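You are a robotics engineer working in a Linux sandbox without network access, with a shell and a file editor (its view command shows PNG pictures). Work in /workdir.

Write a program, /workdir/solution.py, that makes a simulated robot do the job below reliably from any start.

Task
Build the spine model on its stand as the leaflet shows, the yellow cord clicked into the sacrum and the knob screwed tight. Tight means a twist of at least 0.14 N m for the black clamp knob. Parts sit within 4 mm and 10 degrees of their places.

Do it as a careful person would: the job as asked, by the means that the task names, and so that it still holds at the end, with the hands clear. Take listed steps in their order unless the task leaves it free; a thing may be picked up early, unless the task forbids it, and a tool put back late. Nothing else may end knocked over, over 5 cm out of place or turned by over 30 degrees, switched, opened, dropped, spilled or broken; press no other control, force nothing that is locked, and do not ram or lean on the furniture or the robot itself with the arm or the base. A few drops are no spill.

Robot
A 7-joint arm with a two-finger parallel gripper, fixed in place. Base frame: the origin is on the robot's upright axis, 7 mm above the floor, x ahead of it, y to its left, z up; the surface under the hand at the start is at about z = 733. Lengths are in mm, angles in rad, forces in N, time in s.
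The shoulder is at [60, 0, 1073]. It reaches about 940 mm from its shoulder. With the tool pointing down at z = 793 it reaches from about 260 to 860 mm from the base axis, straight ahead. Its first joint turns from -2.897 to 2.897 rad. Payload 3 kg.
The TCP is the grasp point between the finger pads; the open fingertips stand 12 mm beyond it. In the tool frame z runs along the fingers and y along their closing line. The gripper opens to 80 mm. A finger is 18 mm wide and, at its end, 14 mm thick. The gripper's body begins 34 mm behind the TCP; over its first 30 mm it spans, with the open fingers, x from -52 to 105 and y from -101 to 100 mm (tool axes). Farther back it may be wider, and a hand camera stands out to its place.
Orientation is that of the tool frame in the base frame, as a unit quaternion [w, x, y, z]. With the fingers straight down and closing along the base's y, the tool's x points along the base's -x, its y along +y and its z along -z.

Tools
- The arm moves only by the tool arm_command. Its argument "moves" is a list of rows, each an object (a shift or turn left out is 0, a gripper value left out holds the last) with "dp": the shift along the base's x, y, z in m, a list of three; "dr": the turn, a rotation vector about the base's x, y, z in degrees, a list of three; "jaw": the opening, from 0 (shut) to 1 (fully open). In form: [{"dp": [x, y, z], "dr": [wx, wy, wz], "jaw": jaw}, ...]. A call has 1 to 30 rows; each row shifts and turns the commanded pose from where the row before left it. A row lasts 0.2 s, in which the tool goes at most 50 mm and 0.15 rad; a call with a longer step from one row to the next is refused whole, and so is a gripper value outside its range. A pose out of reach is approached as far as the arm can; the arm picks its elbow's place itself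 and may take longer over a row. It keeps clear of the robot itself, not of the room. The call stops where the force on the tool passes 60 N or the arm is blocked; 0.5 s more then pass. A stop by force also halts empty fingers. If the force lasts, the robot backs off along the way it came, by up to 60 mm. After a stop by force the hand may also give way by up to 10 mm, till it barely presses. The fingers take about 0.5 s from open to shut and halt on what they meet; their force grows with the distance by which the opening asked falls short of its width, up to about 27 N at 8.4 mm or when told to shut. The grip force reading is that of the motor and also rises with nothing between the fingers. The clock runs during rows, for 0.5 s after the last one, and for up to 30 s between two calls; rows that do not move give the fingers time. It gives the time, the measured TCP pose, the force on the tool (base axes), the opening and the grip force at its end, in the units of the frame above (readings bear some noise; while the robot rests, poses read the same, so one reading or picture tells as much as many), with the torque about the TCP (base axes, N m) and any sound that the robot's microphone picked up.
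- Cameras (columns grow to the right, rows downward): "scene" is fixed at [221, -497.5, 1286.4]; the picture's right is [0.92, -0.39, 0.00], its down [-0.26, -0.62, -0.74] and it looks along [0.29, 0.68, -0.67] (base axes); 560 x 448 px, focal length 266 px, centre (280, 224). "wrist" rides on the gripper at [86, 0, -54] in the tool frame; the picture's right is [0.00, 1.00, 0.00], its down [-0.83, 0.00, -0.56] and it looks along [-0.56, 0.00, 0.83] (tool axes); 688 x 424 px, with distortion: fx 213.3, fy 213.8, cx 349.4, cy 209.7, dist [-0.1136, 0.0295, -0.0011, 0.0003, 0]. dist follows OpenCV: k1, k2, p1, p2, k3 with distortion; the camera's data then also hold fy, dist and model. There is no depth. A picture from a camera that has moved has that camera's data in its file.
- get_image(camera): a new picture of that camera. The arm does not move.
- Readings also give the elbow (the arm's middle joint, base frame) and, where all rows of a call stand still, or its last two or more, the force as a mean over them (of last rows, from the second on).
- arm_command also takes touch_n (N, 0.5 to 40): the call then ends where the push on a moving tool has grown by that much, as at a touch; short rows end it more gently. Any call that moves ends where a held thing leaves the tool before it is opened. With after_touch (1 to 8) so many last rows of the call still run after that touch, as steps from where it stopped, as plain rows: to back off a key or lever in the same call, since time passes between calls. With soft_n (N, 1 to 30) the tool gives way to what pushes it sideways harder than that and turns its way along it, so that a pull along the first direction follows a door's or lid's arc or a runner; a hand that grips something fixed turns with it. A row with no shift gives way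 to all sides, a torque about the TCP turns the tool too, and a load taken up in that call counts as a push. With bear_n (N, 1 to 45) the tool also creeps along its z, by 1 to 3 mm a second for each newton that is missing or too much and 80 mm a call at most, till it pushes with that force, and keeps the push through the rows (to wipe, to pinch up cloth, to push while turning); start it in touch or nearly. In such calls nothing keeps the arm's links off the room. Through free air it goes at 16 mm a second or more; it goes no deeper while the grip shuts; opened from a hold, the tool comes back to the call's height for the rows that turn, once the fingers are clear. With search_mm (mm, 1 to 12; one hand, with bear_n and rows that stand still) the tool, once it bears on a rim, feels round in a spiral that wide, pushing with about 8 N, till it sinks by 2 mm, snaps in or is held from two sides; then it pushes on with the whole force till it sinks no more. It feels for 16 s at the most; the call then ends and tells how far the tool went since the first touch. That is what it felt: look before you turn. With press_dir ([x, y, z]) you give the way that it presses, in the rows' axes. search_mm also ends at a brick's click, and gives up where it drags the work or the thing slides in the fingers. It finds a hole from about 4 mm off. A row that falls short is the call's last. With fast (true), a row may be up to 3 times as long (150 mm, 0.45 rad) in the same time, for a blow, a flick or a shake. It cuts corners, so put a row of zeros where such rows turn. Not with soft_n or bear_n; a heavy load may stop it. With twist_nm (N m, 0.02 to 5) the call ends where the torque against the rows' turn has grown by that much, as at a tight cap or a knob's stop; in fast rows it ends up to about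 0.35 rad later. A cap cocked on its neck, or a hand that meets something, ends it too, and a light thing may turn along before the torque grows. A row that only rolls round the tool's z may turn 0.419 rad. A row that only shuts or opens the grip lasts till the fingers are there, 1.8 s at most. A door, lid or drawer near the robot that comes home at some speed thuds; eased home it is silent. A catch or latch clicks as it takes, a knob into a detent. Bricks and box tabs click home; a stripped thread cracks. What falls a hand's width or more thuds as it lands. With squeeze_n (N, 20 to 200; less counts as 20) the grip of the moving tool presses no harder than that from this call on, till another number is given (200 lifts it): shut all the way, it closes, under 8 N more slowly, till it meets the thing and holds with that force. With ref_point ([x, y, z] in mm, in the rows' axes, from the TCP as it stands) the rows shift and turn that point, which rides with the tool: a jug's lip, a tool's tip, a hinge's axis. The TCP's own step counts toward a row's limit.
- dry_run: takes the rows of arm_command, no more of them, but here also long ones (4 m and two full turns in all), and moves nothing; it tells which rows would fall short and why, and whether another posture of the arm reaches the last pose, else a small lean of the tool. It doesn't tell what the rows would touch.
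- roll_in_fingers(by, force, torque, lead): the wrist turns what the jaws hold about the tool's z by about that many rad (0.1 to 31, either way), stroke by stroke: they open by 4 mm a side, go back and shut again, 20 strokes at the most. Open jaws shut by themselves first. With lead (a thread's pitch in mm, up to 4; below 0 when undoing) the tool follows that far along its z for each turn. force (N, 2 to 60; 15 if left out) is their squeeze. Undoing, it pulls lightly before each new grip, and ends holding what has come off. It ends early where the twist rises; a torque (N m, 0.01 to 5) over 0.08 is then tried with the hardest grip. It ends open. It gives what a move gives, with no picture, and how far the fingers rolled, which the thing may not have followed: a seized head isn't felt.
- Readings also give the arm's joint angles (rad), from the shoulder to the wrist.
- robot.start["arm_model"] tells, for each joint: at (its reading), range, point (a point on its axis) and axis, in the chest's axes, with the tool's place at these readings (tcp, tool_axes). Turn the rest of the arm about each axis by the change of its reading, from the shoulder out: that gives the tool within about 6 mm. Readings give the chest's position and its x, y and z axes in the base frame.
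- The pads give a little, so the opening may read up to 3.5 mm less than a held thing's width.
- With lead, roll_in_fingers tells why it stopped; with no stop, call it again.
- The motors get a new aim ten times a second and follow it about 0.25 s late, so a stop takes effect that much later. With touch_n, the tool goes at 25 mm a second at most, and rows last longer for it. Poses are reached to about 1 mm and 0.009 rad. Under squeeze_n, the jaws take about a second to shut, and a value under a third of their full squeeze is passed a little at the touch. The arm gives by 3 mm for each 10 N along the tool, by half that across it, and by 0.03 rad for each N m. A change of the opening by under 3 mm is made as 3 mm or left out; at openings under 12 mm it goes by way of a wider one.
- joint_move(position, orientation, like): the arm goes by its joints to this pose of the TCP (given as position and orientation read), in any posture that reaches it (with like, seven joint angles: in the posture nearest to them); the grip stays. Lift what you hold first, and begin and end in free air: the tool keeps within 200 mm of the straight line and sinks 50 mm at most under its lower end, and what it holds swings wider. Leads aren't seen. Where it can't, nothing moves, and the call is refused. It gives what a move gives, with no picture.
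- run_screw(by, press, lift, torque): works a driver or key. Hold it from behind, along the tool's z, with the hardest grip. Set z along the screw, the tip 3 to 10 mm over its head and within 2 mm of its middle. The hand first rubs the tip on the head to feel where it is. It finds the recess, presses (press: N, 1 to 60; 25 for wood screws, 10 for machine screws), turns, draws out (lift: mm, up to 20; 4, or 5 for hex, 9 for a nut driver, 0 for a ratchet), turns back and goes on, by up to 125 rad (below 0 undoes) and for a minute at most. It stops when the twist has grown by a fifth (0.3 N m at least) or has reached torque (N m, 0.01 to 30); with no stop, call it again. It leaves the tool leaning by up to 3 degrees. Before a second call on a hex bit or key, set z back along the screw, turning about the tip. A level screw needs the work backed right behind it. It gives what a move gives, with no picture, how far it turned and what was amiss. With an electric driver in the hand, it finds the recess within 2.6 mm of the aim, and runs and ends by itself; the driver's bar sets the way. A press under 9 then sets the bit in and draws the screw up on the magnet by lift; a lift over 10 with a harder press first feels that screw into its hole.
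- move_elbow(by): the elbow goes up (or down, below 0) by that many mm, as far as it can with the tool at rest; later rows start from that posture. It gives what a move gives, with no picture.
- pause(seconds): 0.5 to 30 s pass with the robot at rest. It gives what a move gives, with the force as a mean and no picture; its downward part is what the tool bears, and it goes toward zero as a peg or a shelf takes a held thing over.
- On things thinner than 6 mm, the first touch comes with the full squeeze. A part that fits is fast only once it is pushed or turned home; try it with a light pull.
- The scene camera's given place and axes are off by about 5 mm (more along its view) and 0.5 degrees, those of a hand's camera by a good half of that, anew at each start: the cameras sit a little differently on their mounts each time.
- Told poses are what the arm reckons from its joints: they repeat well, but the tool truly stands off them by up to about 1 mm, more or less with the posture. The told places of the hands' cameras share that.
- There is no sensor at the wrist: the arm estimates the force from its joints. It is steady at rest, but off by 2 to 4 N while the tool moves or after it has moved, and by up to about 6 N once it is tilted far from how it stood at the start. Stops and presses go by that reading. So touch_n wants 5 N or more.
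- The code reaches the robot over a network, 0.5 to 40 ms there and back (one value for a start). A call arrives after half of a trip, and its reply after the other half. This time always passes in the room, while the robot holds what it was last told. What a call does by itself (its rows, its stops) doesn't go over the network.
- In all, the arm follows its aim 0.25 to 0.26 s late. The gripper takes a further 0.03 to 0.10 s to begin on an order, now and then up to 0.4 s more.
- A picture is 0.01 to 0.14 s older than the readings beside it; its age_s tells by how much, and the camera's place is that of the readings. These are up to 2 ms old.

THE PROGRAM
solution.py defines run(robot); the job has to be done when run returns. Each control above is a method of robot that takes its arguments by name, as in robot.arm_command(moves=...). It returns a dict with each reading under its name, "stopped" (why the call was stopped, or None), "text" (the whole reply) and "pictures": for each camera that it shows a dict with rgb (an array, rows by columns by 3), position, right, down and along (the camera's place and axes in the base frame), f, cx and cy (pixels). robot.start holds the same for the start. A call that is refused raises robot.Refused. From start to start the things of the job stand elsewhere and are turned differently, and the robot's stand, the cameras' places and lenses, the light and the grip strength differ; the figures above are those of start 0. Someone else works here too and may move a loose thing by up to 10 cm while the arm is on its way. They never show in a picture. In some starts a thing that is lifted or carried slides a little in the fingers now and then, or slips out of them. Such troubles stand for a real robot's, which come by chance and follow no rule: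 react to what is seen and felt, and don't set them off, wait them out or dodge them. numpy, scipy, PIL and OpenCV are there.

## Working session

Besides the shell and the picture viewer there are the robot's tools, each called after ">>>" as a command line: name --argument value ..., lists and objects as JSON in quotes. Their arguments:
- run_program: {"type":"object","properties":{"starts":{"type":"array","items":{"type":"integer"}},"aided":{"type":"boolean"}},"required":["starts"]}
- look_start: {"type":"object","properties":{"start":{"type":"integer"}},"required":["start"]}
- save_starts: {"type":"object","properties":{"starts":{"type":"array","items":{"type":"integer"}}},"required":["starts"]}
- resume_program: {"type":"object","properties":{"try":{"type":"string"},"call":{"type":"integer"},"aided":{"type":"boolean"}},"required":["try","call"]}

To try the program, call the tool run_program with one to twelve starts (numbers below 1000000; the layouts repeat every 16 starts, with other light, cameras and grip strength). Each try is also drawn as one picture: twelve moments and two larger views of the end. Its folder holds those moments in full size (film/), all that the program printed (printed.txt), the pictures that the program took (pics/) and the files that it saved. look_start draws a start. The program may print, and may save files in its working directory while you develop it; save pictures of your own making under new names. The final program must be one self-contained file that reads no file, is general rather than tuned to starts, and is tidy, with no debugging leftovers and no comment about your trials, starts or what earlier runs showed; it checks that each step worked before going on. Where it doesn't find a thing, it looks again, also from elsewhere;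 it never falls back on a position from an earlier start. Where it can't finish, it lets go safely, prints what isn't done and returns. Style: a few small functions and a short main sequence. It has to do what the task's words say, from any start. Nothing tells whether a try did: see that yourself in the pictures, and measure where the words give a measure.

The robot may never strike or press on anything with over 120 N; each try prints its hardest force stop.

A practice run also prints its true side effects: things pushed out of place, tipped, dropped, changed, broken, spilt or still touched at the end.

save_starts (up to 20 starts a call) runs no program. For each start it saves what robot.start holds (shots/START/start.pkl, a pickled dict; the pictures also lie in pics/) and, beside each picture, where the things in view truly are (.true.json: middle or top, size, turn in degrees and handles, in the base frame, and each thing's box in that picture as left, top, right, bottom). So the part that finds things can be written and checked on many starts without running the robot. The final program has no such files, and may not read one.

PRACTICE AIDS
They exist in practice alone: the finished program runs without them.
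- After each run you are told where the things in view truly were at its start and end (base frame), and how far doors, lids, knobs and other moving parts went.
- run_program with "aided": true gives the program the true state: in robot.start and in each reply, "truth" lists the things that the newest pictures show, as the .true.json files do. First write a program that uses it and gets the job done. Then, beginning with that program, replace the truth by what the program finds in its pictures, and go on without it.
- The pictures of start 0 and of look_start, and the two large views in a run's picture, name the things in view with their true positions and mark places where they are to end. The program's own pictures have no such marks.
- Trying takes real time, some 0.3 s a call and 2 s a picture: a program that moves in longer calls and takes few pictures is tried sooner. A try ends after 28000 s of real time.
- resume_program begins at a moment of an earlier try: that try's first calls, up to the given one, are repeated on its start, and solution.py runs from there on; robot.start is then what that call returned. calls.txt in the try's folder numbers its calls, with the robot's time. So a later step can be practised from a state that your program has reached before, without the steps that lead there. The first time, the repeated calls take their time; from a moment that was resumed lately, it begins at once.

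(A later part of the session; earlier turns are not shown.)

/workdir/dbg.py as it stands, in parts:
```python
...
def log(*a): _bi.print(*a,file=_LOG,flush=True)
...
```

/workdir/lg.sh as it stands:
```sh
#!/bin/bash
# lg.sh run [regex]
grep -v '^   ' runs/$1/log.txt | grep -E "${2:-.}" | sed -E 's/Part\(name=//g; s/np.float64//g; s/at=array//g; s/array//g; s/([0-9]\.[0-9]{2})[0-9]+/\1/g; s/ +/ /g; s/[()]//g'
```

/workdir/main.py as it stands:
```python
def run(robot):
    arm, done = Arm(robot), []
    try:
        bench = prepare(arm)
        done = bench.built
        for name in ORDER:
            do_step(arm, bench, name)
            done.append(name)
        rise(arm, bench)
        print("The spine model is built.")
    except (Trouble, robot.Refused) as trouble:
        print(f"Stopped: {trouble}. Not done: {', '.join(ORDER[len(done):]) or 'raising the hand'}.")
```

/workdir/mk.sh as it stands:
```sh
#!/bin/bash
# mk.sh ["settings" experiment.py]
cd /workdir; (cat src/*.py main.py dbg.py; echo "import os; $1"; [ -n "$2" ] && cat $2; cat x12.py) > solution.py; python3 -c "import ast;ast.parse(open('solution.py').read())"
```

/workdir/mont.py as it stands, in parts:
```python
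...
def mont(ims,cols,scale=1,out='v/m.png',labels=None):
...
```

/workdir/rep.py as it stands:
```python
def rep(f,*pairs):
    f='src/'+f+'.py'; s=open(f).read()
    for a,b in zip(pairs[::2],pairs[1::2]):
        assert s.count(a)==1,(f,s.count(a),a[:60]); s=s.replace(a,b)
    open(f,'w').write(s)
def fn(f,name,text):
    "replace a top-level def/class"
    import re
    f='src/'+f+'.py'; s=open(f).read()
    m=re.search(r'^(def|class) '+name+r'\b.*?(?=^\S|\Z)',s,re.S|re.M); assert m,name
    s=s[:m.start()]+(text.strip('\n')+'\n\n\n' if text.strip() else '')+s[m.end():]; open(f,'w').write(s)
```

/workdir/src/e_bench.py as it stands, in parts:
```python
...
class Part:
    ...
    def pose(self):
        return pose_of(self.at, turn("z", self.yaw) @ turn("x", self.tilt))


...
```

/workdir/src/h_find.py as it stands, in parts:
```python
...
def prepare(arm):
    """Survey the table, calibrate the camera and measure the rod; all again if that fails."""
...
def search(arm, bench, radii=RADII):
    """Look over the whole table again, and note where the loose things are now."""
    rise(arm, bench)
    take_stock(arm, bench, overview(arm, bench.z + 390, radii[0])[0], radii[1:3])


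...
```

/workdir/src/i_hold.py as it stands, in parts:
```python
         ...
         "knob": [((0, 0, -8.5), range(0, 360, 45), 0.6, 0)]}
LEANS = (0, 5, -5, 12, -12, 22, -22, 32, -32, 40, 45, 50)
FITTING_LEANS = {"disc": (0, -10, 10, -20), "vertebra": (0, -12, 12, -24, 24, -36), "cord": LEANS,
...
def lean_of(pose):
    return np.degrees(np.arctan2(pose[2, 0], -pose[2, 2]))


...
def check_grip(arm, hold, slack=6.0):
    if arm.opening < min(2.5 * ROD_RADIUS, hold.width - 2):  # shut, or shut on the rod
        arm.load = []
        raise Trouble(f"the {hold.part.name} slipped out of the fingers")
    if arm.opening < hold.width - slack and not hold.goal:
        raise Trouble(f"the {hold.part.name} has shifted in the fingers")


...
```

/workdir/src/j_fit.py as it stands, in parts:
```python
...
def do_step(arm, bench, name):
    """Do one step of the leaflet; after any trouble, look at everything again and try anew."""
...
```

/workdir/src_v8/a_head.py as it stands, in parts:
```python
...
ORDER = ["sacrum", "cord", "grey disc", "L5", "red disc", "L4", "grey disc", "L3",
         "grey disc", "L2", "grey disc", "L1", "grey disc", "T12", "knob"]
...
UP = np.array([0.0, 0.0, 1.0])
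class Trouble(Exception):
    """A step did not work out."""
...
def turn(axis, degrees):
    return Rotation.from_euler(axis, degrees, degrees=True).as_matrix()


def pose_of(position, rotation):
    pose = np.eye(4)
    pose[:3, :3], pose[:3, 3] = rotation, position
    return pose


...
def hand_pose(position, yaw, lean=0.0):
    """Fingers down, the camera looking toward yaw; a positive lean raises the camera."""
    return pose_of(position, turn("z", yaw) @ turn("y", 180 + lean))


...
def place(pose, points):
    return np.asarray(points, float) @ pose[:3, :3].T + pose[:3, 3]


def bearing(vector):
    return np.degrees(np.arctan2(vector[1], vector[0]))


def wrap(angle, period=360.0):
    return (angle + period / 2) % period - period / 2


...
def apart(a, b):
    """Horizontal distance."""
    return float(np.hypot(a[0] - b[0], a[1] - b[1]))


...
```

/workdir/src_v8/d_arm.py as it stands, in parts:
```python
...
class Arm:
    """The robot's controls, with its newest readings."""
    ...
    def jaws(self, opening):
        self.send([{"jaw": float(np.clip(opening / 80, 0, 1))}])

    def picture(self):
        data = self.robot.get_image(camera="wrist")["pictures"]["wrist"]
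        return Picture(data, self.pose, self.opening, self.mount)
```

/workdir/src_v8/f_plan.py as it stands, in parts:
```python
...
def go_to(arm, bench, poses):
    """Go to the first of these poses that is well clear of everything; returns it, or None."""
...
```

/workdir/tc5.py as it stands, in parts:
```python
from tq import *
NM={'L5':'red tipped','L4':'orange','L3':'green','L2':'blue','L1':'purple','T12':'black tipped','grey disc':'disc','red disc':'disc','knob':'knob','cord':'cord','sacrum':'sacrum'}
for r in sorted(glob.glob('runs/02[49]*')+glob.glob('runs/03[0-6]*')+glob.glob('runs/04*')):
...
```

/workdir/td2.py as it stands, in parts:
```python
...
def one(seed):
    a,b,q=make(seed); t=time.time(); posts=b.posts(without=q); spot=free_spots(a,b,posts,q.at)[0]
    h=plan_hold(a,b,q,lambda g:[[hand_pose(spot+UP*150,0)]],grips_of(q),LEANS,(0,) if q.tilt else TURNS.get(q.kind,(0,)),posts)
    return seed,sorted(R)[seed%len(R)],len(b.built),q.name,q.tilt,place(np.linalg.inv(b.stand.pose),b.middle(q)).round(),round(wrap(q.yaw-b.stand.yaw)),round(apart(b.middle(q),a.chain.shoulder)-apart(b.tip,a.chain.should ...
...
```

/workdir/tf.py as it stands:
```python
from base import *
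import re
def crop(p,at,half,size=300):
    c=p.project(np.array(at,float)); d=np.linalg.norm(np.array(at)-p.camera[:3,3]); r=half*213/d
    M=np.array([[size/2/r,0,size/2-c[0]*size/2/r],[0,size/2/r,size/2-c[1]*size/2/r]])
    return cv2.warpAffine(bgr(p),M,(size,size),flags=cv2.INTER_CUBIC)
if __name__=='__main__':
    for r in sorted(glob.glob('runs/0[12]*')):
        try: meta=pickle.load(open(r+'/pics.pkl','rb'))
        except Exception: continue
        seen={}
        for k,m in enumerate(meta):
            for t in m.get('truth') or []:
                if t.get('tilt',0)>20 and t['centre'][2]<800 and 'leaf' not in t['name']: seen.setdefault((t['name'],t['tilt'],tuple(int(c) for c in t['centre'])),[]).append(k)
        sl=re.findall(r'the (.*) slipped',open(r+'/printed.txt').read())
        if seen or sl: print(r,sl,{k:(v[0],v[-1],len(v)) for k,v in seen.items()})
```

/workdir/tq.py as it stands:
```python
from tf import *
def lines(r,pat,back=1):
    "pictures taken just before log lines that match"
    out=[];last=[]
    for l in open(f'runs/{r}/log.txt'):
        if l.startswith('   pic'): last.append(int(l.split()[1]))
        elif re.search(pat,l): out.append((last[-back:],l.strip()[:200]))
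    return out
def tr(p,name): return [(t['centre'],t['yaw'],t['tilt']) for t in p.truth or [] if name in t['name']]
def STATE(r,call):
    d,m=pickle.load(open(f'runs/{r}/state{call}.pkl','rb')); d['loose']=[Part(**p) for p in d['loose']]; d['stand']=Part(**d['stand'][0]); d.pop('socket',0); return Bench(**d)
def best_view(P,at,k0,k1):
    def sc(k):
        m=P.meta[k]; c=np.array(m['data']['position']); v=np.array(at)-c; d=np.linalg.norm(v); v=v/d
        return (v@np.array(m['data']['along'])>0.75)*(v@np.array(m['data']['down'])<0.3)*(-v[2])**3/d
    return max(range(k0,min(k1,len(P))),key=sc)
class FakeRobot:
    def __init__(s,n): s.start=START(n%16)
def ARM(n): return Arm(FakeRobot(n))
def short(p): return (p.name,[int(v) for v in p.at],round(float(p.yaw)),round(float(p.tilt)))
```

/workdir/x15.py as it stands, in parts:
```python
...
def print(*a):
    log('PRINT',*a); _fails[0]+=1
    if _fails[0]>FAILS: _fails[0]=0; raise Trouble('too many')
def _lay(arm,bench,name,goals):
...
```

```bash
cd /workdir && sed -i 's/grips_of(q),LEANS,/grips_of(q),eval(sys.argv[2]),/' td2.py && time python3 td2.py "(16,18,25,28,32,37,38,44,54,64,65,67,68,70,76,85,87,93,96,98,99,103,106,118,122,127)" "(-38,-44,58,66,72)"
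```

```text
16 4 8 grey disc 10 [-35. 101.  -6.] 160 107 0 False
18 6 12 grey disc 0 [-86.   2. -11.] 37 77 0 False
28 3 9 L2 10 [59. 86.  2.] 109 73 0 False
37 13 3 L5 10 [-75.  -5.   2.] 92 -8 0 False
38 14 4 red disc 0 [ 56.  83. -11.] -166 71 0 False
44 6 10 grey disc 0 [ 15. -70. -11.] 178 22 0 False
54 3 5 L4 -180 [-47.  60.  13.] 143 70 1 False
67 3 11 L1 -180 [-65.  49.  13.] -156 65 1 False
68 4 7 L3 0 [10. 97. -3.] -78 90 0 False
76 13 8 grey disc 10 [42. 87. -6.] -31 91 0 False
85 9 10 grey disc 0 [-55.  54.   5.] 138 -43 1 False
96 6 11 L1 90 [-5. 84.  2.] 6 -28 1 False
98 9 6 grey disc 0 [24. 66.  5.] 22 36 1 False
99 10 13 T12 90 [11. 80.  2.] -132 -80 1 False
106 3 8 grey disc 0 [-64. 104. -11.] -157 118 0 False
118 1 6 grey disc 10 [-21.  56.  10.] -149 60 1 False
122 6 12 grey disc 10 [-21. -66.  -6.] -95 50 0 False
9
real	0m6.426s
user	0m12.387s
sys	0m0.094s
```

```bash
cd /workdir && python3 - <<'E'
from rep import *
rep('i_hold','32, -32, 40, 45, 50)','32, -32, 40, 45, 50, -40, 58, 66)')
E
cat x12.py; cat > x16.py <<'E'
_S=int(os.getcwd().split('start')[-1]); _rng=np.random.default_rng(_S+SEED); _dropped=set(); _put_on=put_on
_NM={'L5':'red tipped','L4':'orange','L3':'green','L2':'blue','L1':'purple','T12':'black tipped','grey disc':'grey sp','red disc':'red sp','knob':'knob','cord':'cord','sacrum':'sacrum'}
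def _truth(arm,bench,name):
    arm.picture(); return [(place(np.linalg.inv(bench.stand.pose),t['centre']).round().astype(int).tolist(),int(wrap(t['yaw']-bench.stand.yaw)),t['tilt']) for t in _TRUTH['t'] or [] if _NM[name] in t['name'] and (name!='grey disc' or apart(t['centre'],bench.tip)<170)]
def put_on(arm,bench,hold):
    key=len(bench.built),hold.part.name
    if key not in _dropped and hold.part.name in DROP:
        _dropped.add(key); az=bearing(bench.tip-arm.chain.shoulder)
        def poses():
            for _ in range(40):
                at=bench.tip+turn('z',az+180+_rng.uniform(-120,120))@[_rng.uniform(*NEAR),0,0]+UP*(_rng.uniform(50,80)+200*(hold.part.name=='cord'))
                yield hand_pose(at,az+_rng.uniform(-90,90),np.clip(lean_of(arm.pose)+_rng.uniform(-1,1)*TILT,-50,65))@pose_of(0*UP,turn('x',_rng.uniform(-1,1)*TILT))
        go_to(arm,bench,poses()); arm.jaws(80); arm.jaws(0); log('DROPPED',hold.part.name,place(np.linalg.inv(bench.stand.pose),arm.pose[:3,3]).round(),_truth(arm,bench,hold.part.name)); check_grip(arm,hold)
    _put_on(arm,bench,hold)
_fails=[0]
def print(*a):
    log('PRINT',*a); _fails[0]+=a[0].startswith('Trying')
    if _fails[0]>FAILS: _fails[0]=0; raise Trouble('too many')
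def run(robot):
    arm=Arm(robot); bench=prepare(arm)
    for name in list(ORDER[:STEPS]):
        _fails[0]=0
        try:
            do_step(arm,bench,name); bench.built.append(name); log('DONE',name,arm.reply['time'])
        except Trouble as t:
            log('FAILED',name,t,_truth(arm,bench,name)); break
E
./mk.sh "SEED=1; TILT=15; NEAR=(50,110); FAILS=4; DROP=('L5','L4','grey disc','red disc'); STEPS=6" x16.py
```

```text
import traceback as _tb
_run=run
def run(robot):
    try: _run(robot)
    except Exception:
        log('CRASH',_tb.format_exc()); print('CRASH',_tb.format_exc()[-200:])
    Arm(robot).picture()
```

>>> run_program --starts '[115,116,117,118,119,120,121,122,123,124,125,126]' --aided true

```text
start 115: the program ran to its end; ended at 1025 s after 698 calls; force stops 0; side effects: none; picture: runs/047_start115/film.png
truly, at the start (base frame, mm): model stand middle [836.0, 87.0, 888.0], turned -93.0 degrees; model sacrum middle [473.0, 438.0, 764.0], turned 83.0 degrees; grey spinal disc middle [508.0, 166.0, 744.0], turned -106.0 degrees; red tipped vertebra middle [690.0, 544.0, 755.0], turned 150.0 degrees; red spinal disc middle [569.0, 10.0, 744.0], turned 42.0 degrees; orange tipped vertebra middle [482.0, 271.0, 755.0], turned 20.0 degrees; grey spinal disc middle [588.0, 130.0, 744.0], turned -18.0 degrees; green tipped vertebra middle [644.0, 309.0, 755.0], turned 45.0 degrees; grey spinal disc middle [626.0, -223.0, 744.0], turned 79.0 degrees; blue tipped vertebra middle [686.0, 58.0, 755.0], turned -154.0 degrees; grey spinal disc middle [478.0, 27.0, 744.0], turned 40.0 degrees; purple tipped vertebra middle [543.0, 585.0, 755.0], turned 177.0 degrees; grey spinal disc middle [383.0, -145.0, 744.0], turned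 -89.0 degrees; black tipped vertebra middle [761.0, 356.0, 755.0], turned 5.0 degrees; yellow spinal cord rod middle [729.0, -79.0, 868.0], turned -4.0 degrees; black clamp knob middle [909.0, -102.0, 748.0], turned -90.0 degrees
truly, at the end (base frame, mm): model stand middle [787.0, 85.0, 888.0], turned -96.0 degrees; model sacrum middle [789.0, 84.0, 781.0], turned -98.0 degrees; grey spinal disc middle [508.0, 166.0, 744.0], turned -106.0 degrees; red tipped vertebra middle [799.0, 82.0, 832.0], turned -100.0 degrees; orange tipped vertebra middle [799.0, 83.0, 868.0], turned -100.0 degrees; grey spinal disc middle [578.0, 119.0, 744.0], turned -36.0 degrees; green tipped vertebra middle [644.0, 309.0, 755.0], turned 45.0 degrees; blue tipped vertebra middle [588.0, -41.0, 755.0], turned -163.0 degrees; grey spinal disc middle [478.0, 27.0, 744.0], turned 40.0 degrees; purple tipped vertebra middle [543.0, 585.0, 755.0], turned 177.0 degrees; grey spinal disc middle [383.0, -145.0, 744.0], turned -89.0 degrees; black tipped vertebra middle [761.0, 356.0, 755.0], turned 5.0 degrees; yellow spinal cord rod middle [805.0, 82.0, 894.0], turned -103.0 degrees; black clamp knob middle [909.0, -102.0, 748.0], turned -90.0 degrees

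start 116: the program ran to its end; ended at 1581 s after 1011 calls; force stops 0; side effects: none; picture: runs/047_start116/film.png
truly, at the start (base frame, mm): model stand middle [682.0, 159.0, 892.0], turned -93.0 degrees; model sacrum middle [440.0, 30.0, 767.0], turned -176.0 degrees; grey spinal disc middle [462.0, -82.0, 747.0], turned 24.0 degrees; red tipped vertebra middle [683.0, 484.0, 758.0], turned 95.0 degrees; red spinal disc middle [543.0, 79.0, 747.0], turned 153.0 degrees; orange tipped vertebra middle [576.0, 451.0, 758.0], turned -3.0 degrees; grey spinal disc middle [556.0, -199.0, 747.0], turned -84.0 degrees; green tipped vertebra middle [848.0, 68.0, 758.0], turned -67.0 degrees; grey spinal disc middle [808.0, 230.0, 747.0], turned -3.0 degrees; blue tipped vertebra middle [711.0, -44.0, 758.0], turned 5.0 degrees; grey spinal disc middle [634.0, -140.0, 747.0], turned -4.0 degrees; purple tipped vertebra middle [617.0, 314.0, 758.0], turned -138.0 degrees; grey spinal disc middle [815.0, -347.0, 747.0], turned 73.0 degrees; black tipped vertebra middle [797.0, 319.0, 758.0], turned -4.0 degrees; yellow spinal cord rod middle [775.0, -170.0, 872.0], turned 3.0 degrees; black clamp knob middle [471.0, -300.0, 751.0], turned 100.0 degrees
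truly, at the end (base frame, mm): model stand middle [681.0, 158.0, 892.0], turned -93.0 degrees; model sacrum middle [683.0, 158.0, 784.0], turned -92.0 degrees; grey spinal disc middle [462.0, -82.0, 747.0], turned 24.0 degrees; red tipped vertebra middle [693.0, 159.0, 835.0], turned -91.0 degrees; red spinal disc middle [670.0, 159.0, 851.0], turned 83.0 degrees; orange tipped vertebra middle [693.0, 160.0, 872.0], turned -88.0 degrees; grey spinal disc middle [556.0, -199.0, 747.0], turned -84.0 degrees; green tipped vertebra middle [848.0, 68.0, 758.0], turned -67.0 degrees; blue tipped vertebra middle [711.0, -45.0, 758.0], turned 5.0 degrees; grey spinal disc middle [634.0, -140.0, 747.0], turned -4.0 degrees; purple tipped vertebra middle [617.0, 314.0, 758.0], turned -138.0 degrees; grey spinal disc middle [668.0, 8.0, 747.0], turned -92.0 degrees; black tipped vertebra middle [797.0, 319.0, 758.0], turned -4.0 degrees; yellow spinal cord rod middle [699.0, 158.0, 898.0], turned -89.0 degrees; black clamp knob middle [471.0, -300.0, 751.0], turned 100.0 degrees

start 117: the program ran to its end; ended at 1718 s after 1086 calls; force stops 0; side effects: lum disc2 on the floor; picture: runs/047_start117/film.png
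truly, at the start (base frame, mm): model stand middle [710.0, -41.0, 896.0], turned -68.0 degrees; model sacrum middle [594.0, 190.0, 768.0], turned 97.0 degrees; grey spinal disc middle [571.0, -495.0, 747.0], turned 128.0 degrees; red tipped vertebra middle [699.0, 441.0, 758.0], turned 87.0 degrees; red spinal disc middle [520.0, -139.0, 747.0], turned -175.0 degrees; orange tipped vertebra middle [462.0, 213.0, 758.0], turned 41.0 degrees; grey spinal disc middle [408.0, -152.0, 747.0], turned -171.0 degrees; green tipped vertebra middle [724.0, 281.0, 758.0], turned -148.0 degrees; grey spinal disc middle [467.0, -215.0, 747.0], turned -141.0 degrees; blue tipped vertebra middle [639.0, -218.0, 758.0], turned -60.0 degrees; grey spinal disc middle [667.0, -438.0, 747.0], turned 15.0 degrees; purple tipped vertebra middle [777.0, 154.0, 758.0], turned -94.0 degrees; grey spinal disc middle [835.0, -413.0, 747.0], turned 122.0 degrees; black tipped vertebra middle [446.0, 19.0, 758.0], turned -14.0 degrees; yellow spinal cord rod middle [749.0, -282.0, 875.0], turned 5.0 degrees; black clamp knob middle [690.0, -350.0, 751.0], turned -65.0 degrees
truly, at the end (base frame, mm): model stand middle [709.0, -41.0, 896.0], turned -68.0 degrees; model sacrum middle [711.0, -41.0, 784.0], turned -69.0 degrees; grey spinal disc middle [699.0, -45.0, 816.0], turned -68.0 degrees; red tipped vertebra middle [721.0, -38.0, 837.0], turned -72.0 degrees; orange tipped vertebra middle [462.0, 213.0, 758.0], turned 41.0 degrees; grey spinal disc middle [408.0, -152.0, 747.0], turned -171.0 degrees; green tipped vertebra middle [724.0, 281.0, 758.0], turned -148.0 degrees; grey spinal disc middle [467.0, -215.0, 747.0], turned -141.0 degrees; blue tipped vertebra middle [639.0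, -218.0, 758.0], turned -60.0 degrees; grey spinal disc middle [713.0, -186.0, 747.0], turned -171.0 degrees; purple tipped vertebra middle [777.0, 154.0, 758.0], turned -94.0 degrees; grey spinal disc middle [573.0, -359.0, 747.0], turned 122.0 degrees; black tipped vertebra middle [446.0, 19.0, 758.0], turned -14.0 degrees; yellow spinal cord rod middle [726.0, -35.0, 902.0], turned -60.0 degrees; black clamp knob middle [690.0, -350.0, 751.0], turned -65.0 degrees

start 118: the program ran to its end; ended at 1811 s after 1141 calls; force stops 0; side effects: none; picture: runs/047_start118/film.png
truly, at the start (base frame, mm): model stand middle [645.0, 175.0, 889.0], turned 171.0 degrees; model sacrum middle [441.0, 241.0, 765.0], turned 12.0 degrees; grey spinal disc middle [494.0, 100.0, 745.0], turned 21.0 degrees; red tipped vertebra middle [433.0, 390.0, 756.0], turned 130.0 degrees; red spinal disc middle [702.0, 24.0, 745.0], turned -117.0 degrees; orange tipped vertebra middle [783.0, 305.0, 756.0], turned -85.0 degrees; grey spinal disc middle [404.0, -86.0, 745.0], turned -98.0 degrees; green tipped vertebra middle [638.0, 332.0, 756.0], turned 7.0 degrees; grey spinal disc middle [373.0, 128.0, 745.0], turned 80.0 degrees; blue tipped vertebra middle [811.0, -34.0, 756.0], turned -139.0 degrees; grey spinal disc middle [703.0, -157.0, 745.0], turned 126.0 degrees; purple tipped vertebra middle [570.0, 661.0, 756.0], turned 3.0 degrees; grey spinal disc middle [605.0, -172.0, 745.0], turned -58.0 degrees; black tipped vertebra middle [691.0, 497.0, 756.0], turned 21.0 degrees; yellow spinal cord rod middle [687.0, -95.0, 869.0], turned -9.0 degrees; black clamp knob middle [569.0, -98.0, 749.0], turned 34.0 degrees
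truly, at the end (base frame, mm): model stand middle [645.0, 176.0, 889.0], turned 172.0 degrees; model sacrum middle [645.0, 175.0, 782.0], turned 171.0 degrees; grey spinal disc middle [494.0, 100.0, 745.0], turned 21.0 degrees; red tipped vertebra middle [643.0, 165.0, 833.0], turned 169.0 degrees; red spinal disc middle [956.0, 520.0, 757.0], turned -86.0 degrees; orange tipped vertebra middle [783.0, 305.0, 756.0], turned -85.0 degrees; grey spinal disc middle [404.0, -86.0, 745.0], turned -98.0 degrees; green tipped vertebra middle [638.0, 332.0, 756.0], turned 7.0 degrees; grey spinal disc middle [337.0, 123.0, 745.0], turned 94.0 degrees; blue tipped vertebra middle [811.0, -34.0, 756.0], turned -139.0 degrees; grey spinal disc middle [482.0, 31.0, 745.0], turned 49.0 degrees; purple tipped vertebra middle [570.0, 661.0, 756.0], turned 3.0 degrees; black tipped vertebra middle [691.0, 497.0, 756.0], turned 21.0 degrees; yellow spinal cord rod middle [643.0, 159.0, 895.0], turned 159.0 degrees; black clamp knob middle [569.0, -98.0, 749.0], turned 34.0 degrees

start 119: the program ran to its end; ended at 2136 s after 1300 calls; force stops 0; side effects: lum l5 on the floor; picture: runs/047_start119/film.png
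truly, at the start (base frame, mm): model stand middle [669.0, -71.0, 907.0], turned 98.0 degrees; model sacrum middle [495.0, 13.0, 775.0], turned 90.0 degrees; grey spinal disc middle [721.0, -233.0, 754.0], turned 29.0 degrees; red tipped vertebra middle [745.0, 399.0, 765.0], turned 132.0 degrees; red spinal disc middle [599.0, -232.0, 754.0], turned -77.0 degrees; orange tipped vertebra middle [467.0, 169.0, 765.0], turned 139.0 degrees; grey spinal disc middle [782.0, -328.0, 754.0], turned 167.0 degrees; green tipped vertebra middle [618.0, 132.0, 765.0], turned -45.0 degrees; grey spinal disc middle [827.0, -147.0, 754.0], turned 47.0 degrees; blue tipped vertebra middle [582.0, -486.0, 765.0], turned 146.0 degrees; grey spinal disc middle [590.0, -362.0, 754.0], turned 83.0 degrees; purple tipped vertebra middle [509.0, 356.0, 765.0], turned 19.0 degrees; grey spinal disc middle [472.0, -136.0, 754.0], turned 134.0 degrees; black tipped vertebra middle [764.0, 229.0, 765.0], turned -43.0 degrees; yellow spinal cord rod middle [716.0, -356.0, 886.0], turned -1.0 degrees; black clamp knob middle [698.0, -494.0, 758.0], turned -171.0 degrees
truly, at the end (base frame, mm):

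start 120: the program ran to its end; ended at 1783 s after 1105 calls; force stops 0; side effects: none; picture: runs/047_start120/film.png
truly, at the start (base frame, mm): model stand middle [620.0, -63.0, 887.0], turned 82.0 degrees; model sacrum middle [408.0, 289.0, 767.0], turned -146.0 degrees; grey spinal disc middle [561.0, -205.0, 748.0], turned 49.0 degrees; red tipped vertebra middle [618.0, 500.0, 758.0], turned -64.0 degrees; red spinal disc middle [617.0, -294.0, 748.0], turned 154.0 degrees; orange tipped vertebra middle [477.0, 139.0, 758.0], turned 172.0 degrees; grey spinal disc middle [890.0, -76.0, 748.0], turned 173.0 degrees; green tipped vertebra middle [789.0, 87.0, 758.0], turned 179.0 degrees; grey spinal disc middle [681.0, 68.0, 748.0], turned 180.0 degrees; blue tipped vertebra middle [792.0, -63.0, 758.0], turned -161.0 degrees; grey spinal disc middle [464.0, -230.0, 748.0], turned 91.0 degrees; purple tipped vertebra middle [435.0, 466.0, 758.0], turned 53.0 degrees; grey spinal disc middle [843.0, -190.0, 748.0], turned 0.0 degrees; black tipped vertebra middle [629.0, 234.0, 758.0], turned 161.0 degrees; yellow spinal cord rod middle [730.0, -253.0, 867.0], turned 3.0 degrees; black clamp knob middle [428.0, -49.0, 751.0], turned 100.0 degrees
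truly, at the end (base frame, mm): model stand middle [621.0, -63.0, 887.0], turned 82.0 degrees; model sacrum middle [620.0, -63.0, 783.0], turned 81.0 degrees; grey spinal disc middle [561.0, -205.0, 748.0], turned 49.0 degrees; red tipped vertebra middle [610.0, -62.0, 832.0], turned 83.0 degrees; orange tipped vertebra middle [477.0, 139.0, 758.0], turned 172.0 degrees; grey spinal disc middle [570.0, -102.0, 763.0], turned 101.0 degrees; green tipped vertebra middle [789.0, 87.0, 758.0], turned 179.0 degrees; grey spinal disc middle [632.0, -65.0, 812.0], turned -98.0 degrees; blue tipped vertebra middle [792.0, -63.0, 758.0], turned -161.0 degrees; grey spinal disc middle [464.0, -230.0, 748.0], turned 91.0 degrees; purple tipped vertebra middle [435.0, 466.0, 758.0], turned 53.0 degrees; grey spinal disc middle [476.0, -361.0, 748.0], turned 0.0 degrees; black tipped vertebra middle [629.0, 234.0, 758.0], turned 161.0 degrees; yellow spinal cord rod middle [605.0, -60.0, 892.0], turned 87.0 degrees; black clamp knob middle [289.0, -91.0, 751.0], turned 66.0 degrees

start 121: the program ran to its end; ended at 1247 s after 804 calls; force stops 0; side effects: none; picture: runs/047_start121/film.png
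truly, at the start (base frame, mm): model stand middle [419.0, 332.0, 883.0], turned 34.0 degrees; model sacrum middle [567.0, 419.0, 759.0], turned -29.0 degrees; grey spinal disc middle [532.0, 151.0, 739.0], turned 39.0 degrees; red tipped vertebra middle [320.0, 760.0, 749.0], turned -44.0 degrees; red spinal disc middle [697.0, 107.0, 739.0], turned 156.0 degrees; orange tipped vertebra middle [175.0, 733.0, 749.0], turned 111.0 degrees; grey spinal disc middle [672.0, 268.0, 739.0], turned 14.0 degrees; green tipped vertebra middle [481.0, 645.0, 749.0], turned -45.0 degrees; grey spinal disc middle [558.0, 274.0, 739.0], turned -97.0 degrees; blue tipped vertebra middle [786.0, 308.0, 749.0], turned -165.0 degrees; grey spinal disc middle [872.0, 132.0, 739.0], turned -156.0 degrees; purple tipped vertebra middle [405.0, 521.0, 749.0], turned 117.0 degrees; grey spinal disc middle [671.0, 181.0, 739.0], turned -17.0 degrees; black tipped vertebra middle [296.0, 454.0, 749.0], turned 24.0 degrees; yellow spinal cord rod middle [745.0, 239.0, 863.0], turned 33.0 degrees; black clamp knob middle [687.0, 457.0, 743.0], turned 113.0 degrees
truly, at the end (base frame, mm): model stand middle [419.0, 333.0, 883.0], turned 34.0 degrees; grey spinal disc middle [531.0, 150.0, 739.0], turned 38.0 degrees; orange tipped vertebra middle [457.0, 572.0, 749.0], turned 6.0 degrees; green tipped vertebra middle [483.0, 648.0, 749.0], turned -44.0 degrees; blue tipped vertebra middle [786.0, 308.0, 749.0], turned -165.0 degrees; purple tipped vertebra middle [405.0, 535.0, 749.0], turned 162.0 degrees; grey spinal disc middle [672.0, 183.0, 739.0], turned -17.0 degrees; black tipped vertebra middle [296.0, 454.0, 749.0], turned 24.0 degrees; yellow spinal cord rod middle [409.0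, 347.0, 889.0], turned 68.0 degrees; black clamp knob middle [687.0, 457.0, 743.0], turned 113.0 degrees; spine model leaflet middle [647.0, 821.0, 876.0], turned -57.0 degrees

start 122: the program ran to its end; ended at 1577 s after 1018 calls; force stops 0; side effects: none; picture: runs/047_start122/film.png
truly, at the start (base frame, mm): model stand middle [475.0, 116.0, 880.0], turned 121.0 degrees; model sacrum middle [336.0, 582.0, 765.0], turned 66.0 degrees; grey spinal disc middle [795.0, 325.0, 746.0], turned -161.0 degrees; red tipped vertebra middle [556.0, 546.0, 756.0], turned 115.0 degrees; red spinal disc middle [669.0, 19.0, 746.0], turned 5.0 degrees; orange tipped vertebra middle [293.0, 330.0, 756.0], turned 87.0 degrees; grey spinal disc middle [579.0, -25.0, 746.0], turned -35.0 degrees; green tipped vertebra middle [630.0, 139.0, 756.0], turned 132.0 degrees; grey spinal disc middle [555.0, 365.0, 746.0], turned 158.0 degrees; blue tipped vertebra middle [620.0, -104.0, 756.0], turned -166.0 degrees; grey spinal disc middle [492.0, -229.0, 746.0], turned -95.0 degrees; purple tipped vertebra middle [557.0, 661.0, 756.0], turned 8.0 degrees; grey spinal disc middle [795.0, -39.0, 746.0], turned 111.0 degrees; black tipped vertebra middle [450.0, 452.0, 756.0], turned -100.0 degrees; yellow spinal cord rod middle [721.0, -33.0, 861.0], turned 11.0 degrees; black clamp knob middle [810.0, -101.0, 750.0], turned -138.0 degrees
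truly, at the end (base frame, mm): model stand middle [475.0, 117.0, 880.0], turned 120.0 degrees; model sacrum middle [473.0, 116.0, 780.0], turned 120.0 degrees; red tipped vertebra middle [465.0, 113.0, 827.0], turned 116.0 degrees; orange tipped vertebra middle [465.0, 110.0, 861.0], turned 120.0 degrees; grey spinal disc middle [579.0, -25.0, 746.0], turned -35.0 degrees; green tipped vertebra middle [630.0, 139.0, 756.0], turned 132.0 degrees; grey spinal disc middle [555.0, 365.0, 746.0], turned 158.0 degrees; blue tipped vertebra middle [620.0, -104.0, 756.0], turned -166.0 degrees; grey spinal disc middle [492.0, -229.0, 746.0], turned -95.0 degrees; grey spinal disc middle [456.0, 73.0, 761.0], turned -135.0 degrees; black tipped vertebra middle [450.0, 452.0, 756.0], turned -100.0 degrees; yellow spinal cord rod middle [460.0, 109.0, 885.0], turned 135.0 degrees; black clamp knob middle [810.0, -101.0, 750.0], turned -138.0 degrees

start 123: the program ran to its end; ended at 1873 s after 1134 calls; force stops 0; side effects: none; picture: runs/047_start123/film.png
truly, at the start (base frame, mm): model stand middle [637.0, 114.0, 871.0], turned 172.0 degrees; model sacrum middle [643.0, 270.0, 758.0], turned -174.0 degrees; grey spinal disc middle [590.0, -181.0, 739.0], turned -158.0 degrees; red tipped vertebra middle [701.0, 579.0, 749.0], turned -170.0 degrees; red spinal disc middle [764.0, 91.0, 739.0], turned -142.0 degrees; orange tipped vertebra middle [459.0, 184.0, 749.0], turned 178.0 degrees; grey spinal disc middle [494.0, -4.0, 739.0], turned 174.0 degrees; green tipped vertebra middle [333.0, 407.0, 749.0], turned 96.0 degrees; grey spinal disc middle [604.0, -294.0, 739.0], turned -127.0 degrees; blue tipped vertebra middle [385.0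, -85.0, 749.0], turned 160.0 degrees; grey spinal disc middle [828.0, -64.0, 739.0], turned 168.0 degrees; purple tipped vertebra middle [592.0, 477.0, 749.0], turned 65.0 degrees; grey spinal disc middle [633.0, -82.0, 739.0], turned 154.0 degrees; black tipped vertebra middle [677.0, 367.0, 749.0], turned -152.0 degrees; yellow spinal cord rod middle [743.0, -140.0, 852.0], turned 5.0 degrees; black clamp knob middle [785.0, -275.0, 743.0], turned -25.0 degrees
truly, at the end (base frame, mm): model stand middle [635.0, 115.0, 871.0], turned 169.0 degrees; model sacrum middle [635.0, 113.0, 773.0], turned 170.0 degrees; grey spinal disc middle [590.0, -181.0, 739.0], turned -158.0 degrees; red tipped vertebra middle [633.0, 105.0, 819.0], turned 169.0 degrees; red spinal disc middle [1042.0, -113.0, 739.0], turned -165.0 degrees; orange tipped vertebra middle [459.0, 184.0, 749.0], turned 178.0 degrees; grey spinal disc middle [494.0, -4.0, 739.0], turned 174.0 degrees; green tipped vertebra middle [333.0, 407.0, 749.0], turned 96.0 degrees; grey spinal disc middle [638.0, 125.0, 800.0], turned -12.0 degrees; blue tipped vertebra middle [385.0, -85.0, 749.0], turned 160.0 degrees; grey spinal disc middle [614.0, 13.0, 750.0], turned 87.0 degrees; purple tipped vertebra middle [592.0, 477.0, 749.0], turned 65.0 degrees; grey spinal disc middle [633.0, -82.0, 739.0], turned 154.0 degrees; black tipped vertebra middle [677.0, 367.0, 749.0], turned -152.0 degrees; yellow spinal cord rod middle [632.0, 99.0, 876.0], turned 175.0 degrees; black clamp knob middle [785.0, -275.0, 743.0], turned -25.0 degrees

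start 124: the program ran to its end; ended at 1297 s after 832 calls; force stops 0; side effects: none; picture: runs/047_start124/film.png
truly, at the start (base frame, mm): model stand middle [642.0, -53.0, 881.0], turned -8.0 degrees; model sacrum middle [490.0, -120.0, 763.0], turned 180.0 degrees; grey spinal disc middle [663.0, -272.0, 743.0], turned 165.0 degrees; red tipped vertebra middle [705.0, 399.0, 753.0], turned 152.0 degrees; red spinal disc middle [540.0, -355.0, 743.0], turned 24.0 degrees; orange tipped vertebra middle [374.0, 371.0, 753.0], turned 54.0 degrees; grey spinal disc middle [662.0, -395.0, 743.0], turned -30.0 degrees; green tipped vertebra middle [613.0, 241.0, 753.0], turned 167.0 degrees; grey spinal disc middle [470.0, 27.0, 743.0], turned 147.0 degrees; blue tipped vertebra middle [778.0, -251.0, 753.0], turned 95.0 degrees; grey spinal disc middle [664.0, -198.0, 743.0], turned 82.0 degrees; purple tipped vertebra middle [577.0, 418.0, 753.0], turned 10.0 degrees; grey spinal disc middle [649.0, -466.0, 743.0], turned 48.0 degrees; black tipped vertebra middle [504.0, 142.0, 753.0], turned 59.0 degrees; yellow spinal cord rod middle [723.0, -294.0, 862.0], turned 7.0 degrees; black clamp knob middle [582.0, -282.0, 747.0], turned -128.0 degrees
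truly, at the end (base frame, mm): model stand middle [624.0, -50.0, 881.0], turned -8.0 degrees; model sacrum middle [624.0, -49.0, 778.0], turned -8.0 degrees; grey spinal disc middle [663.0, -272.0, 743.0], turned 165.0 degrees; red tipped vertebra middle [626.0, -39.0, 827.0], turned -9.0 degrees; orange tipped vertebra middle [626.0, -38.0, 862.0], turned -11.0 degrees; green tipped vertebra middle [611.0, 263.0, 753.0], turned 150.0 degrees; grey spinal disc middle [506.0, -30.0, 743.0], turned 147.0 degrees; blue tipped vertebra middle [778.0, -251.0, 753.0], turned 95.0 degrees; grey spinal disc middle [664.0, -198.0, 743.0], turned 82.0 degrees; purple tipped vertebra middle [577.0, 418.0, 753.0], turned 10.0 degrees; grey spinal disc middle [708.0, -164.0, 754.0], turned -130.0 degrees; black tipped vertebra middle [504.0, 142.0, 753.0], turned 59.0 degrees; yellow spinal cord rod middle [626.0, -34.0, 887.0], turned -1.0 degrees; black clamp knob middle [582.0, -282.0, 747.0], turned -128.0 degrees

start 125: the program ran to its end; ended at 1348 s after 879 calls; force stops 0; side effects: none; picture: runs/047_start125/film.png
truly, at the start (base frame, mm): model stand middle [649.0, 158.0, 882.0], turned -69.0 degrees; model sacrum middle [418.0, -28.0, 764.0], turned 71.0 degrees; grey spinal disc middle [518.0, 142.0, 745.0], turned 8.0 degrees; red tipped vertebra middle [601.0, 551.0, 755.0], turned -130.0 degrees; red spinal disc middle [625.0, -17.0, 745.0], turned 112.0 degrees; orange tipped vertebra middle [428.0, 114.0, 755.0], turned 85.0 degrees; grey spinal disc middle [838.0, -134.0, 745.0], turned 20.0 degrees; green tipped vertebra middle [706.0, 382.0, 755.0], turned 81.0 degrees; grey spinal disc middle [647.0, -240.0, 745.0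], turned 26.0 degrees; blue tipped vertebra middle [815.0, -6.0, 755.0], turned -46.0 degrees; grey spinal disc middle [647.0, -356.0, 745.0], turned 78.0 degrees; purple tipped vertebra middle [312.0, 250.0, 755.0], turned -2.0 degrees; grey spinal disc middle [748.0, -234.0, 745.0], turned 123.0 degrees; black tipped vertebra middle [445.0, 537.0, 755.0], turned 149.0 degrees; yellow spinal cord rod middle [742.0, -123.0, 863.0], turned 12.0 degrees; black clamp knob middle [615.0, -139.0, 749.0], turned -77.0 degrees
truly, at the end (base frame, mm): model stand middle [646.0, 152.0, 882.0], turned -68.0 degrees; model sacrum middle [648.0, 152.0, 780.0], turned -67.0 degrees; grey spinal disc middle [518.0, 142.0, 745.0], turned 8.0 degrees; red tipped vertebra middle [657.0, 157.0, 828.0], turned -67.0 degrees; orange tipped vertebra middle [657.0, 157.0, 863.0], turned -67.0 degrees; grey spinal disc middle [650.0, 243.0, 753.0], turned 17.0 degrees; green tipped vertebra middle [706.0, 382.0, 755.0], turned 81.0 degrees; grey spinal disc middle [647.0, -240.0, 745.0], turned 26.0 degrees; blue tipped vertebra middle [815.0, -6.0, 755.0], turned -46.0 degrees; grey spinal disc middle [647.0, -356.0, 745.0], turned 78.0 degrees; purple tipped vertebra middle [312.0, 250.0, 755.0], turned -2.0 degrees; black tipped vertebra middle [445.0, 537.0, 755.0], turned 149.0 degrees; yellow spinal cord rod middle [662.0, 158.0, 888.0], turned -53.0 degrees; black clamp knob middle [615.0, -139.0, 749.0], turned -77.0 degrees; spine model leaflet middle [894.0, 366.0, 872.0], turned -78.0 degrees

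start 126: the program ran to its end; ended at 1139 s after 757 calls; force stops 0; side effects: none; picture: runs/047_start126/film.png
truly, at the start (base frame, mm): model stand middle [584.0, 491.0, 896.0], turned 34.0 degrees; model sacrum middle [315.0, 530.0, 771.0], turned 32.0 degrees; grey spinal disc middle [666.0, 381.0, 750.0], turned -70.0 degrees; red tipped vertebra middle [442.0, 765.0, 761.0], turned 107.0 degrees; red spinal disc middle [617.0, -45.0, 750.0], turned -119.0 degrees; orange tipped vertebra middle [323.0, 706.0, 761.0], turned 161.0 degrees; grey spinal disc middle [838.0, 71.0, 750.0], turned -92.0 degrees; green tipped vertebra middle [740.0, 308.0, 761.0], turned -139.0 degrees; grey spinal disc middle [663.0, 106.0, 750.0], turned 25.0 degrees; blue tipped vertebra middle [621.0, 261.0, 761.0], turned -39.0 degrees; grey spinal disc middle [410.0, 293.0, 750.0], turned -32.0 degrees; purple tipped vertebra middle [341.0, 392.0, 761.0], turned -147.0 degrees; grey spinal disc middle [458.0, 219.0, 750.0], turned 74.0 degrees; black tipped vertebra middle [465.0, 582.0, 761.0], turned -116.0 degrees; yellow spinal cord rod middle [808.0, 147.0, 875.0], turned 32.0 degrees; black clamp knob middle [869.0, -94.0, 754.0], turned -72.0 degrees
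truly, at the end (base frame, mm): model stand middle [587.0, 490.0, 896.0], turned 33.0 degrees; model sacrum middle [586.0, 491.0, 787.0], turned 35.0 degrees; grey spinal disc middle [309.0, 549.0, 750.0], turned 20.0 degrees; red tipped vertebra middle [579.0, 499.0, 839.0], turned 36.0 degrees; orange tipped vertebra middle [580.0, 502.0, 876.0], turned 31.0 degrees; green tipped vertebra middle [740.0, 308.0, 761.0], turned -139.0 degrees; grey spinal disc middle [663.0, 106.0, 750.0], turned 25.0 degrees; blue tipped vertebra middle [621.0, 261.0, 761.0], turned -39.0 degrees; grey spinal disc middle [410.0, 293.0, 750.0], turned -32.0 degrees; purple tipped vertebra middle [341.0, 392.0, 761.0], turned -147.0 degrees; grey spinal disc middle [458.0, 219.0, 750.0], turned 74.0 degrees; black tipped vertebra middle [465.0, 582.0, 761.0], turned -116.0 degrees; yellow spinal cord rod middle [576.0, 504.0, 902.0], turned 64.0 degrees; black clamp knob middle [869.0, -94.0, 754.0], turned -72.0 degrees; spine model leaflet middle [753.0, 714.0, 877.0], turned -61.0 degrees
```

```bash
cd /workdir; for d in runs/047_*; do echo "== $d"; grep -E '^(DROPPED|DONE|FAILED|PRINT|CRASH)' $d/log.txt | grep -vE 'DONE (sacrum|cord)|slipped' | sed 's/PRINT Trying again: //' | cut -c1-130 | uniq -c | sed 's/^ *1 //'; done
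```

```text
== runs/047_start115
DROPPED grey disc [-94. -41. 360.] [([-104, -18, -12], 88, 0)]
DONE grey disc 366.5
DROPPED L5 [-48. -68. 341.] [([-112, -19, -1], 21, 0)]
DONE L5 577.8
DROPPED red disc [ 36. -45. 355.] [([51, -68, 1], -57, 144)]
DONE red disc 834.5
DROPPED L4 [-50.  -5. 342.] [([-38, -146, 16], -37, 90)]
the fingers did not close on the T12.
DONE L4 1024.1
== runs/047_start116
DROPPED grey disc [ 56.  19. 353.] [([-79, 132, -11], 90, 0), ([151, 6, -11], 1, 0)]
DONE grey disc 328.9
DROPPED L5 [ 67. -30. 340.] [([55, -5, 42], 25, 51)]
DONE L5 552.4
DROPPED red disc [-101.   21.  361.] [([-118, 55, -11], -58, 0)]
DONE red disc 712.6
DROPPED L4 [ 11. -55. 362.] [([-35, -53, 41], -86, 90)]
the L4 was not found.
the fingers met something beside the L2.
PRINT The L4 was not straightened: the hand met something on its way down.
DONE L4 1580.2
== runs/047_start117
DROPPED grey disc [105. -22. 350.] [([136, -40, -11], -102, 0)]
DONE grey disc 374.2
DONE L5 513.6
DROPPED red disc [ 23. -72. 357.] [([11, -161, -739], -118, 89)]
      4 the red disc was not found.
FAILED red disc too many [([45, -97, -740], 62, 90)]
== runs/047_start118
DROPPED grey disc [-64.  67. 357.] []
DONE grey disc 404.5
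DROPPED L5 [ 39.  34. 350.] [([278, 128, 3], 134, 166)]
DONE L5 748.5
DROPPED red disc [ 62. -66. 351.] [([-259, -370, 1], 102, 90)]
      4 the red disc was not found.
FAILED red disc too many [([-257, -375, 1], 102, 90)]
== runs/047_start119
DROPPED grey disc [-50.  18. 359.] []
DONE grey disc 488.3
DROPPED L5 [  6.  73. 381.] []
      4 the L5 was not found.
FAILED L5 too many []
== runs/047_start120
DROPPED grey disc [-38.  56. 348.] [([-149, 48, -11], -32, 0), ([-46, 56, 4], 19, 0), ([139, -31, -11], 98, 0)]
DONE grey disc 423.5
DROPPED L5 [ 15.  72. 330.] [([18, 205, -1], -116, 0)]
DONE L5 563.4
DROPPED red disc [-72. -24. 348.] [([-101, -55, 1], 75, 90)]
      4 the red disc was not found.
FAILED red disc too many [([-101, -51, 0], 75, 90)]
== runs/047_start121
DROPPED grey disc [ -4. -60. 344.] []
DONE grey disc 398.7
DROPPED L5 [-16. -52. 361.] []
DONE L5 634.3
DROPPED red disc [-45. -38. 359.] []
DONE red disc 849.0
DROPPED L4 [ -2.  55. 351.] []
      4 the fingers met something beside the L4.
FAILED L4 too many []
== runs/047_start122
DROPPED grey disc [-26.  47. 317.] [([-29, 50, 4], 104, 0)]
DONE grey disc 455.0
DROPPED L5 [-66.   2. 335.] [([-195, -86, 3], 62, 166)]
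DONE L5 802.6
DROPPED red disc [-56.  27. 334.] [([-129, -1, -11], -169, 0)]
DONE red disc 1177.5
DROPPED L4 [-68.  44. 318.] [([-191, 41, -3], -41, 176)]
DONE L4 1576.9
== runs/047_start123
DROPPED grey disc [ -2.  98. 338.] [([4, 112, 0], -82, 90)]
DONE grey disc 403.2
DROPPED L5 [ 50. -70. 321.] [([-123, -168, -1], -95, 0)]
DONE L5 622.6
DROPPED red disc [-50.  41. 329.] [([-444, 152, -11], 26, 180)]
      4 the red disc was not found.
FAILED red disc too many [([-444, 152, -11], 26, 180)]
== runs/047_start124
      2 PRINT Looking again: the disc that was looked at has been moved.
DROPPED grey disc [ -4. -79. 332.] [([-119, 12, -11], 155, 0), ([63, -130, -11], 90, 0), ([-4, -92, 0], 149, 90)]
DONE grey disc 574.6
DROPPED L5 [-33. -96. 330.] [([-141, -54, -3], -152, 176)]
DONE L5 844.2
DROPPED red disc [-42.  88. 329.] [([-85, 282, -11], 70, 0)]
DONE red disc 1063.4
DROPPED L4 [-72. -63. 328.] [([-161, -241, -3], -26, 176)]
DONE L4 1296.4
== runs/047_start125
DROPPED grey disc [-88.  62. 321.] [([-39, -114, -11], 76, 0), ([-83, 42, -3], 72, 35)]
DONE grey disc 366.0
DROPPED L5 [ 98. -41. 335.] [([150, -39, 22], -93, 90)]
the fingers met something beside the L2.
DONE L5 891.3
DROPPED red disc [-77.  18. 325.] [([-136, -36, -11], 77, 180)]
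DONE red disc 1018.0
DROPPED L4 [-21. -90. 329.] [([45, -158, 15], -95, 90)]
DONE L4 1347.9
== runs/047_start126
the sacrum has been moved.
DROPPED grey disc [  6.  62. 344.] [([10, 69, 5], 168, 0)]
DONE grey disc 460.8
DROPPED L5 [ 50. -86. 343.] [([97, -109, -3], -86, 176)]
DONE L5 721.2
DROPPED red disc [ 34. -67. 360.] [([37, -53, 5], 57, 0)]
DONE red disc 938.6
DROPPED L4 [-95.  40. 338.] [([-227, 175, -3], -159, 175)]
DONE L4 1138.7
```

```bash
cd /workdir && ./lg.sh 047_start121 '^(look_at|lying|grip|TROUBLE|down|DROPPED|still|parts)' | sed -n '/DROPPED L4/,$p' | head -22 | cut -c1-200; cat > td3.py <<'E'
from tq import *
def after(r,mark,pat,n=99):
    out=[];on=False;k=None
    for l in open(f'runs/{r}/log.txt'):
        if l.startswith('   pic'): k=int(l.split()[1])
        elif l.startswith(mark): on=True
        elif on and re.search(pat,l): out.append((k,l))
    return out[:n]
def at_of(l,i=0): return np.array(eval(re.findall(r'array\((\[.*?\])',l)[i]))
if __name__=='__main__':
    r='047_start121'; P=RUN(r); ims=[]
    X=after(r,'DROPPED L4',"^look_at Part.name='L4'",2); S=after(r,'DROPPED L4',"^TROUBLE the fingers",2)
    for (k,l),(k2,_) in zip(X,S): ims+=[crop(P[k],at_of(l),90,380),crop(P[k2],at_of(l),90,380)]
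    mont(ims,4)
E
python3 td3.py
```

```text
DROPPED L4 [ -2. 55. 351.] []
TROUBLE the L4 slipped out of the fingers
parts ['L2', 'T12', 'L4', 'L3', 'grey', 'grey', 'grey', 'grey', 'knob'] []
parts ['L2', 'T12', 'L4', 'L3', 'grey', 'grey', 'grey', 'grey', 'knob'] []
parts ['L2', 'T12', 'L4', 'L3', 'grey', 'grey', 'grey', 'grey', 'knob'] []
look_at 'L4', [459.65, 549.1 , 760.69], yaw=5.62, tilt=0.0 'L4', [459.34, 550.52, 760.69], yaw=5.84, tilt=0.0
TROUBLE the fingers met something beside the L4
parts ['L2', 'T12', 'L4', 'L3', 'grey', 'grey', 'grey', 'grey', 'knob'] []
parts ['L2', 'T12', 'L4', 'L3', 'grey', 'grey', 'grey', 'grey', 'knob'] []
parts ['L2', 'T12', 'L4', 'L3', 'grey', 'grey', 'grey', 'grey', 'knob'] []
look_at 'L4', [459.79, 549.12, 760.69], yaw=5.01, tilt=0.0 'L4', [459.19, 550.41, 760.69], yaw=5.98, tilt=0.0
TROUBLE the fingers met something beside the L4
parts ['L2', 'T12', 'L4', 'L3', 'grey', 'grey', 'grey', 'grey', 'knob'] []
parts ['L2', 'T12', 'L3', 'grey', 'grey', 'grey', 'grey', 'knob'] ['vertebra', [442.25, 552.8 , 760.69], yaw=0.0, tilt=0.0]
parts ['L2', 'T12', 'L3', 'grey', 'grey', 'grey', 'grey', 'knob'] ['vertebra', [444.62, 551.95, 760.69], yaw=0.0, tilt=0.0]
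look_at 'vertebra', [444.62, 551.95, 760.69], yaw=0.0, tilt=0.0 'L4', [458.66, 550.09, 760.69], yaw=6.03, tilt=0.0
still L4 [0.36 0.23 0. ] 0.95
TROUBLE the fingers met something beside the L4
parts ['L2', 'T12', 'L4', 'L3', 'grey', 'grey', 'grey', 'grey', 'knob'] []
parts ['L2', 'T12', 'L3', 'grey', 'grey', 'grey', 'grey', 'knob'] ['vertebra', [448.38, 551.23, 760.69], yaw=0.0, tilt=0.0]
parts ['L2', 'T12', 'L4', 'L3', 'grey', 'grey', 'grey', 'grey', 'knob'] []
look_at 'L4', [460.02, 549.45, 760.69], yaw=6.50, tilt=0.0 'L4', [458.78, 550.19, 760.69], yaw=5.82, tilt=0.0
```

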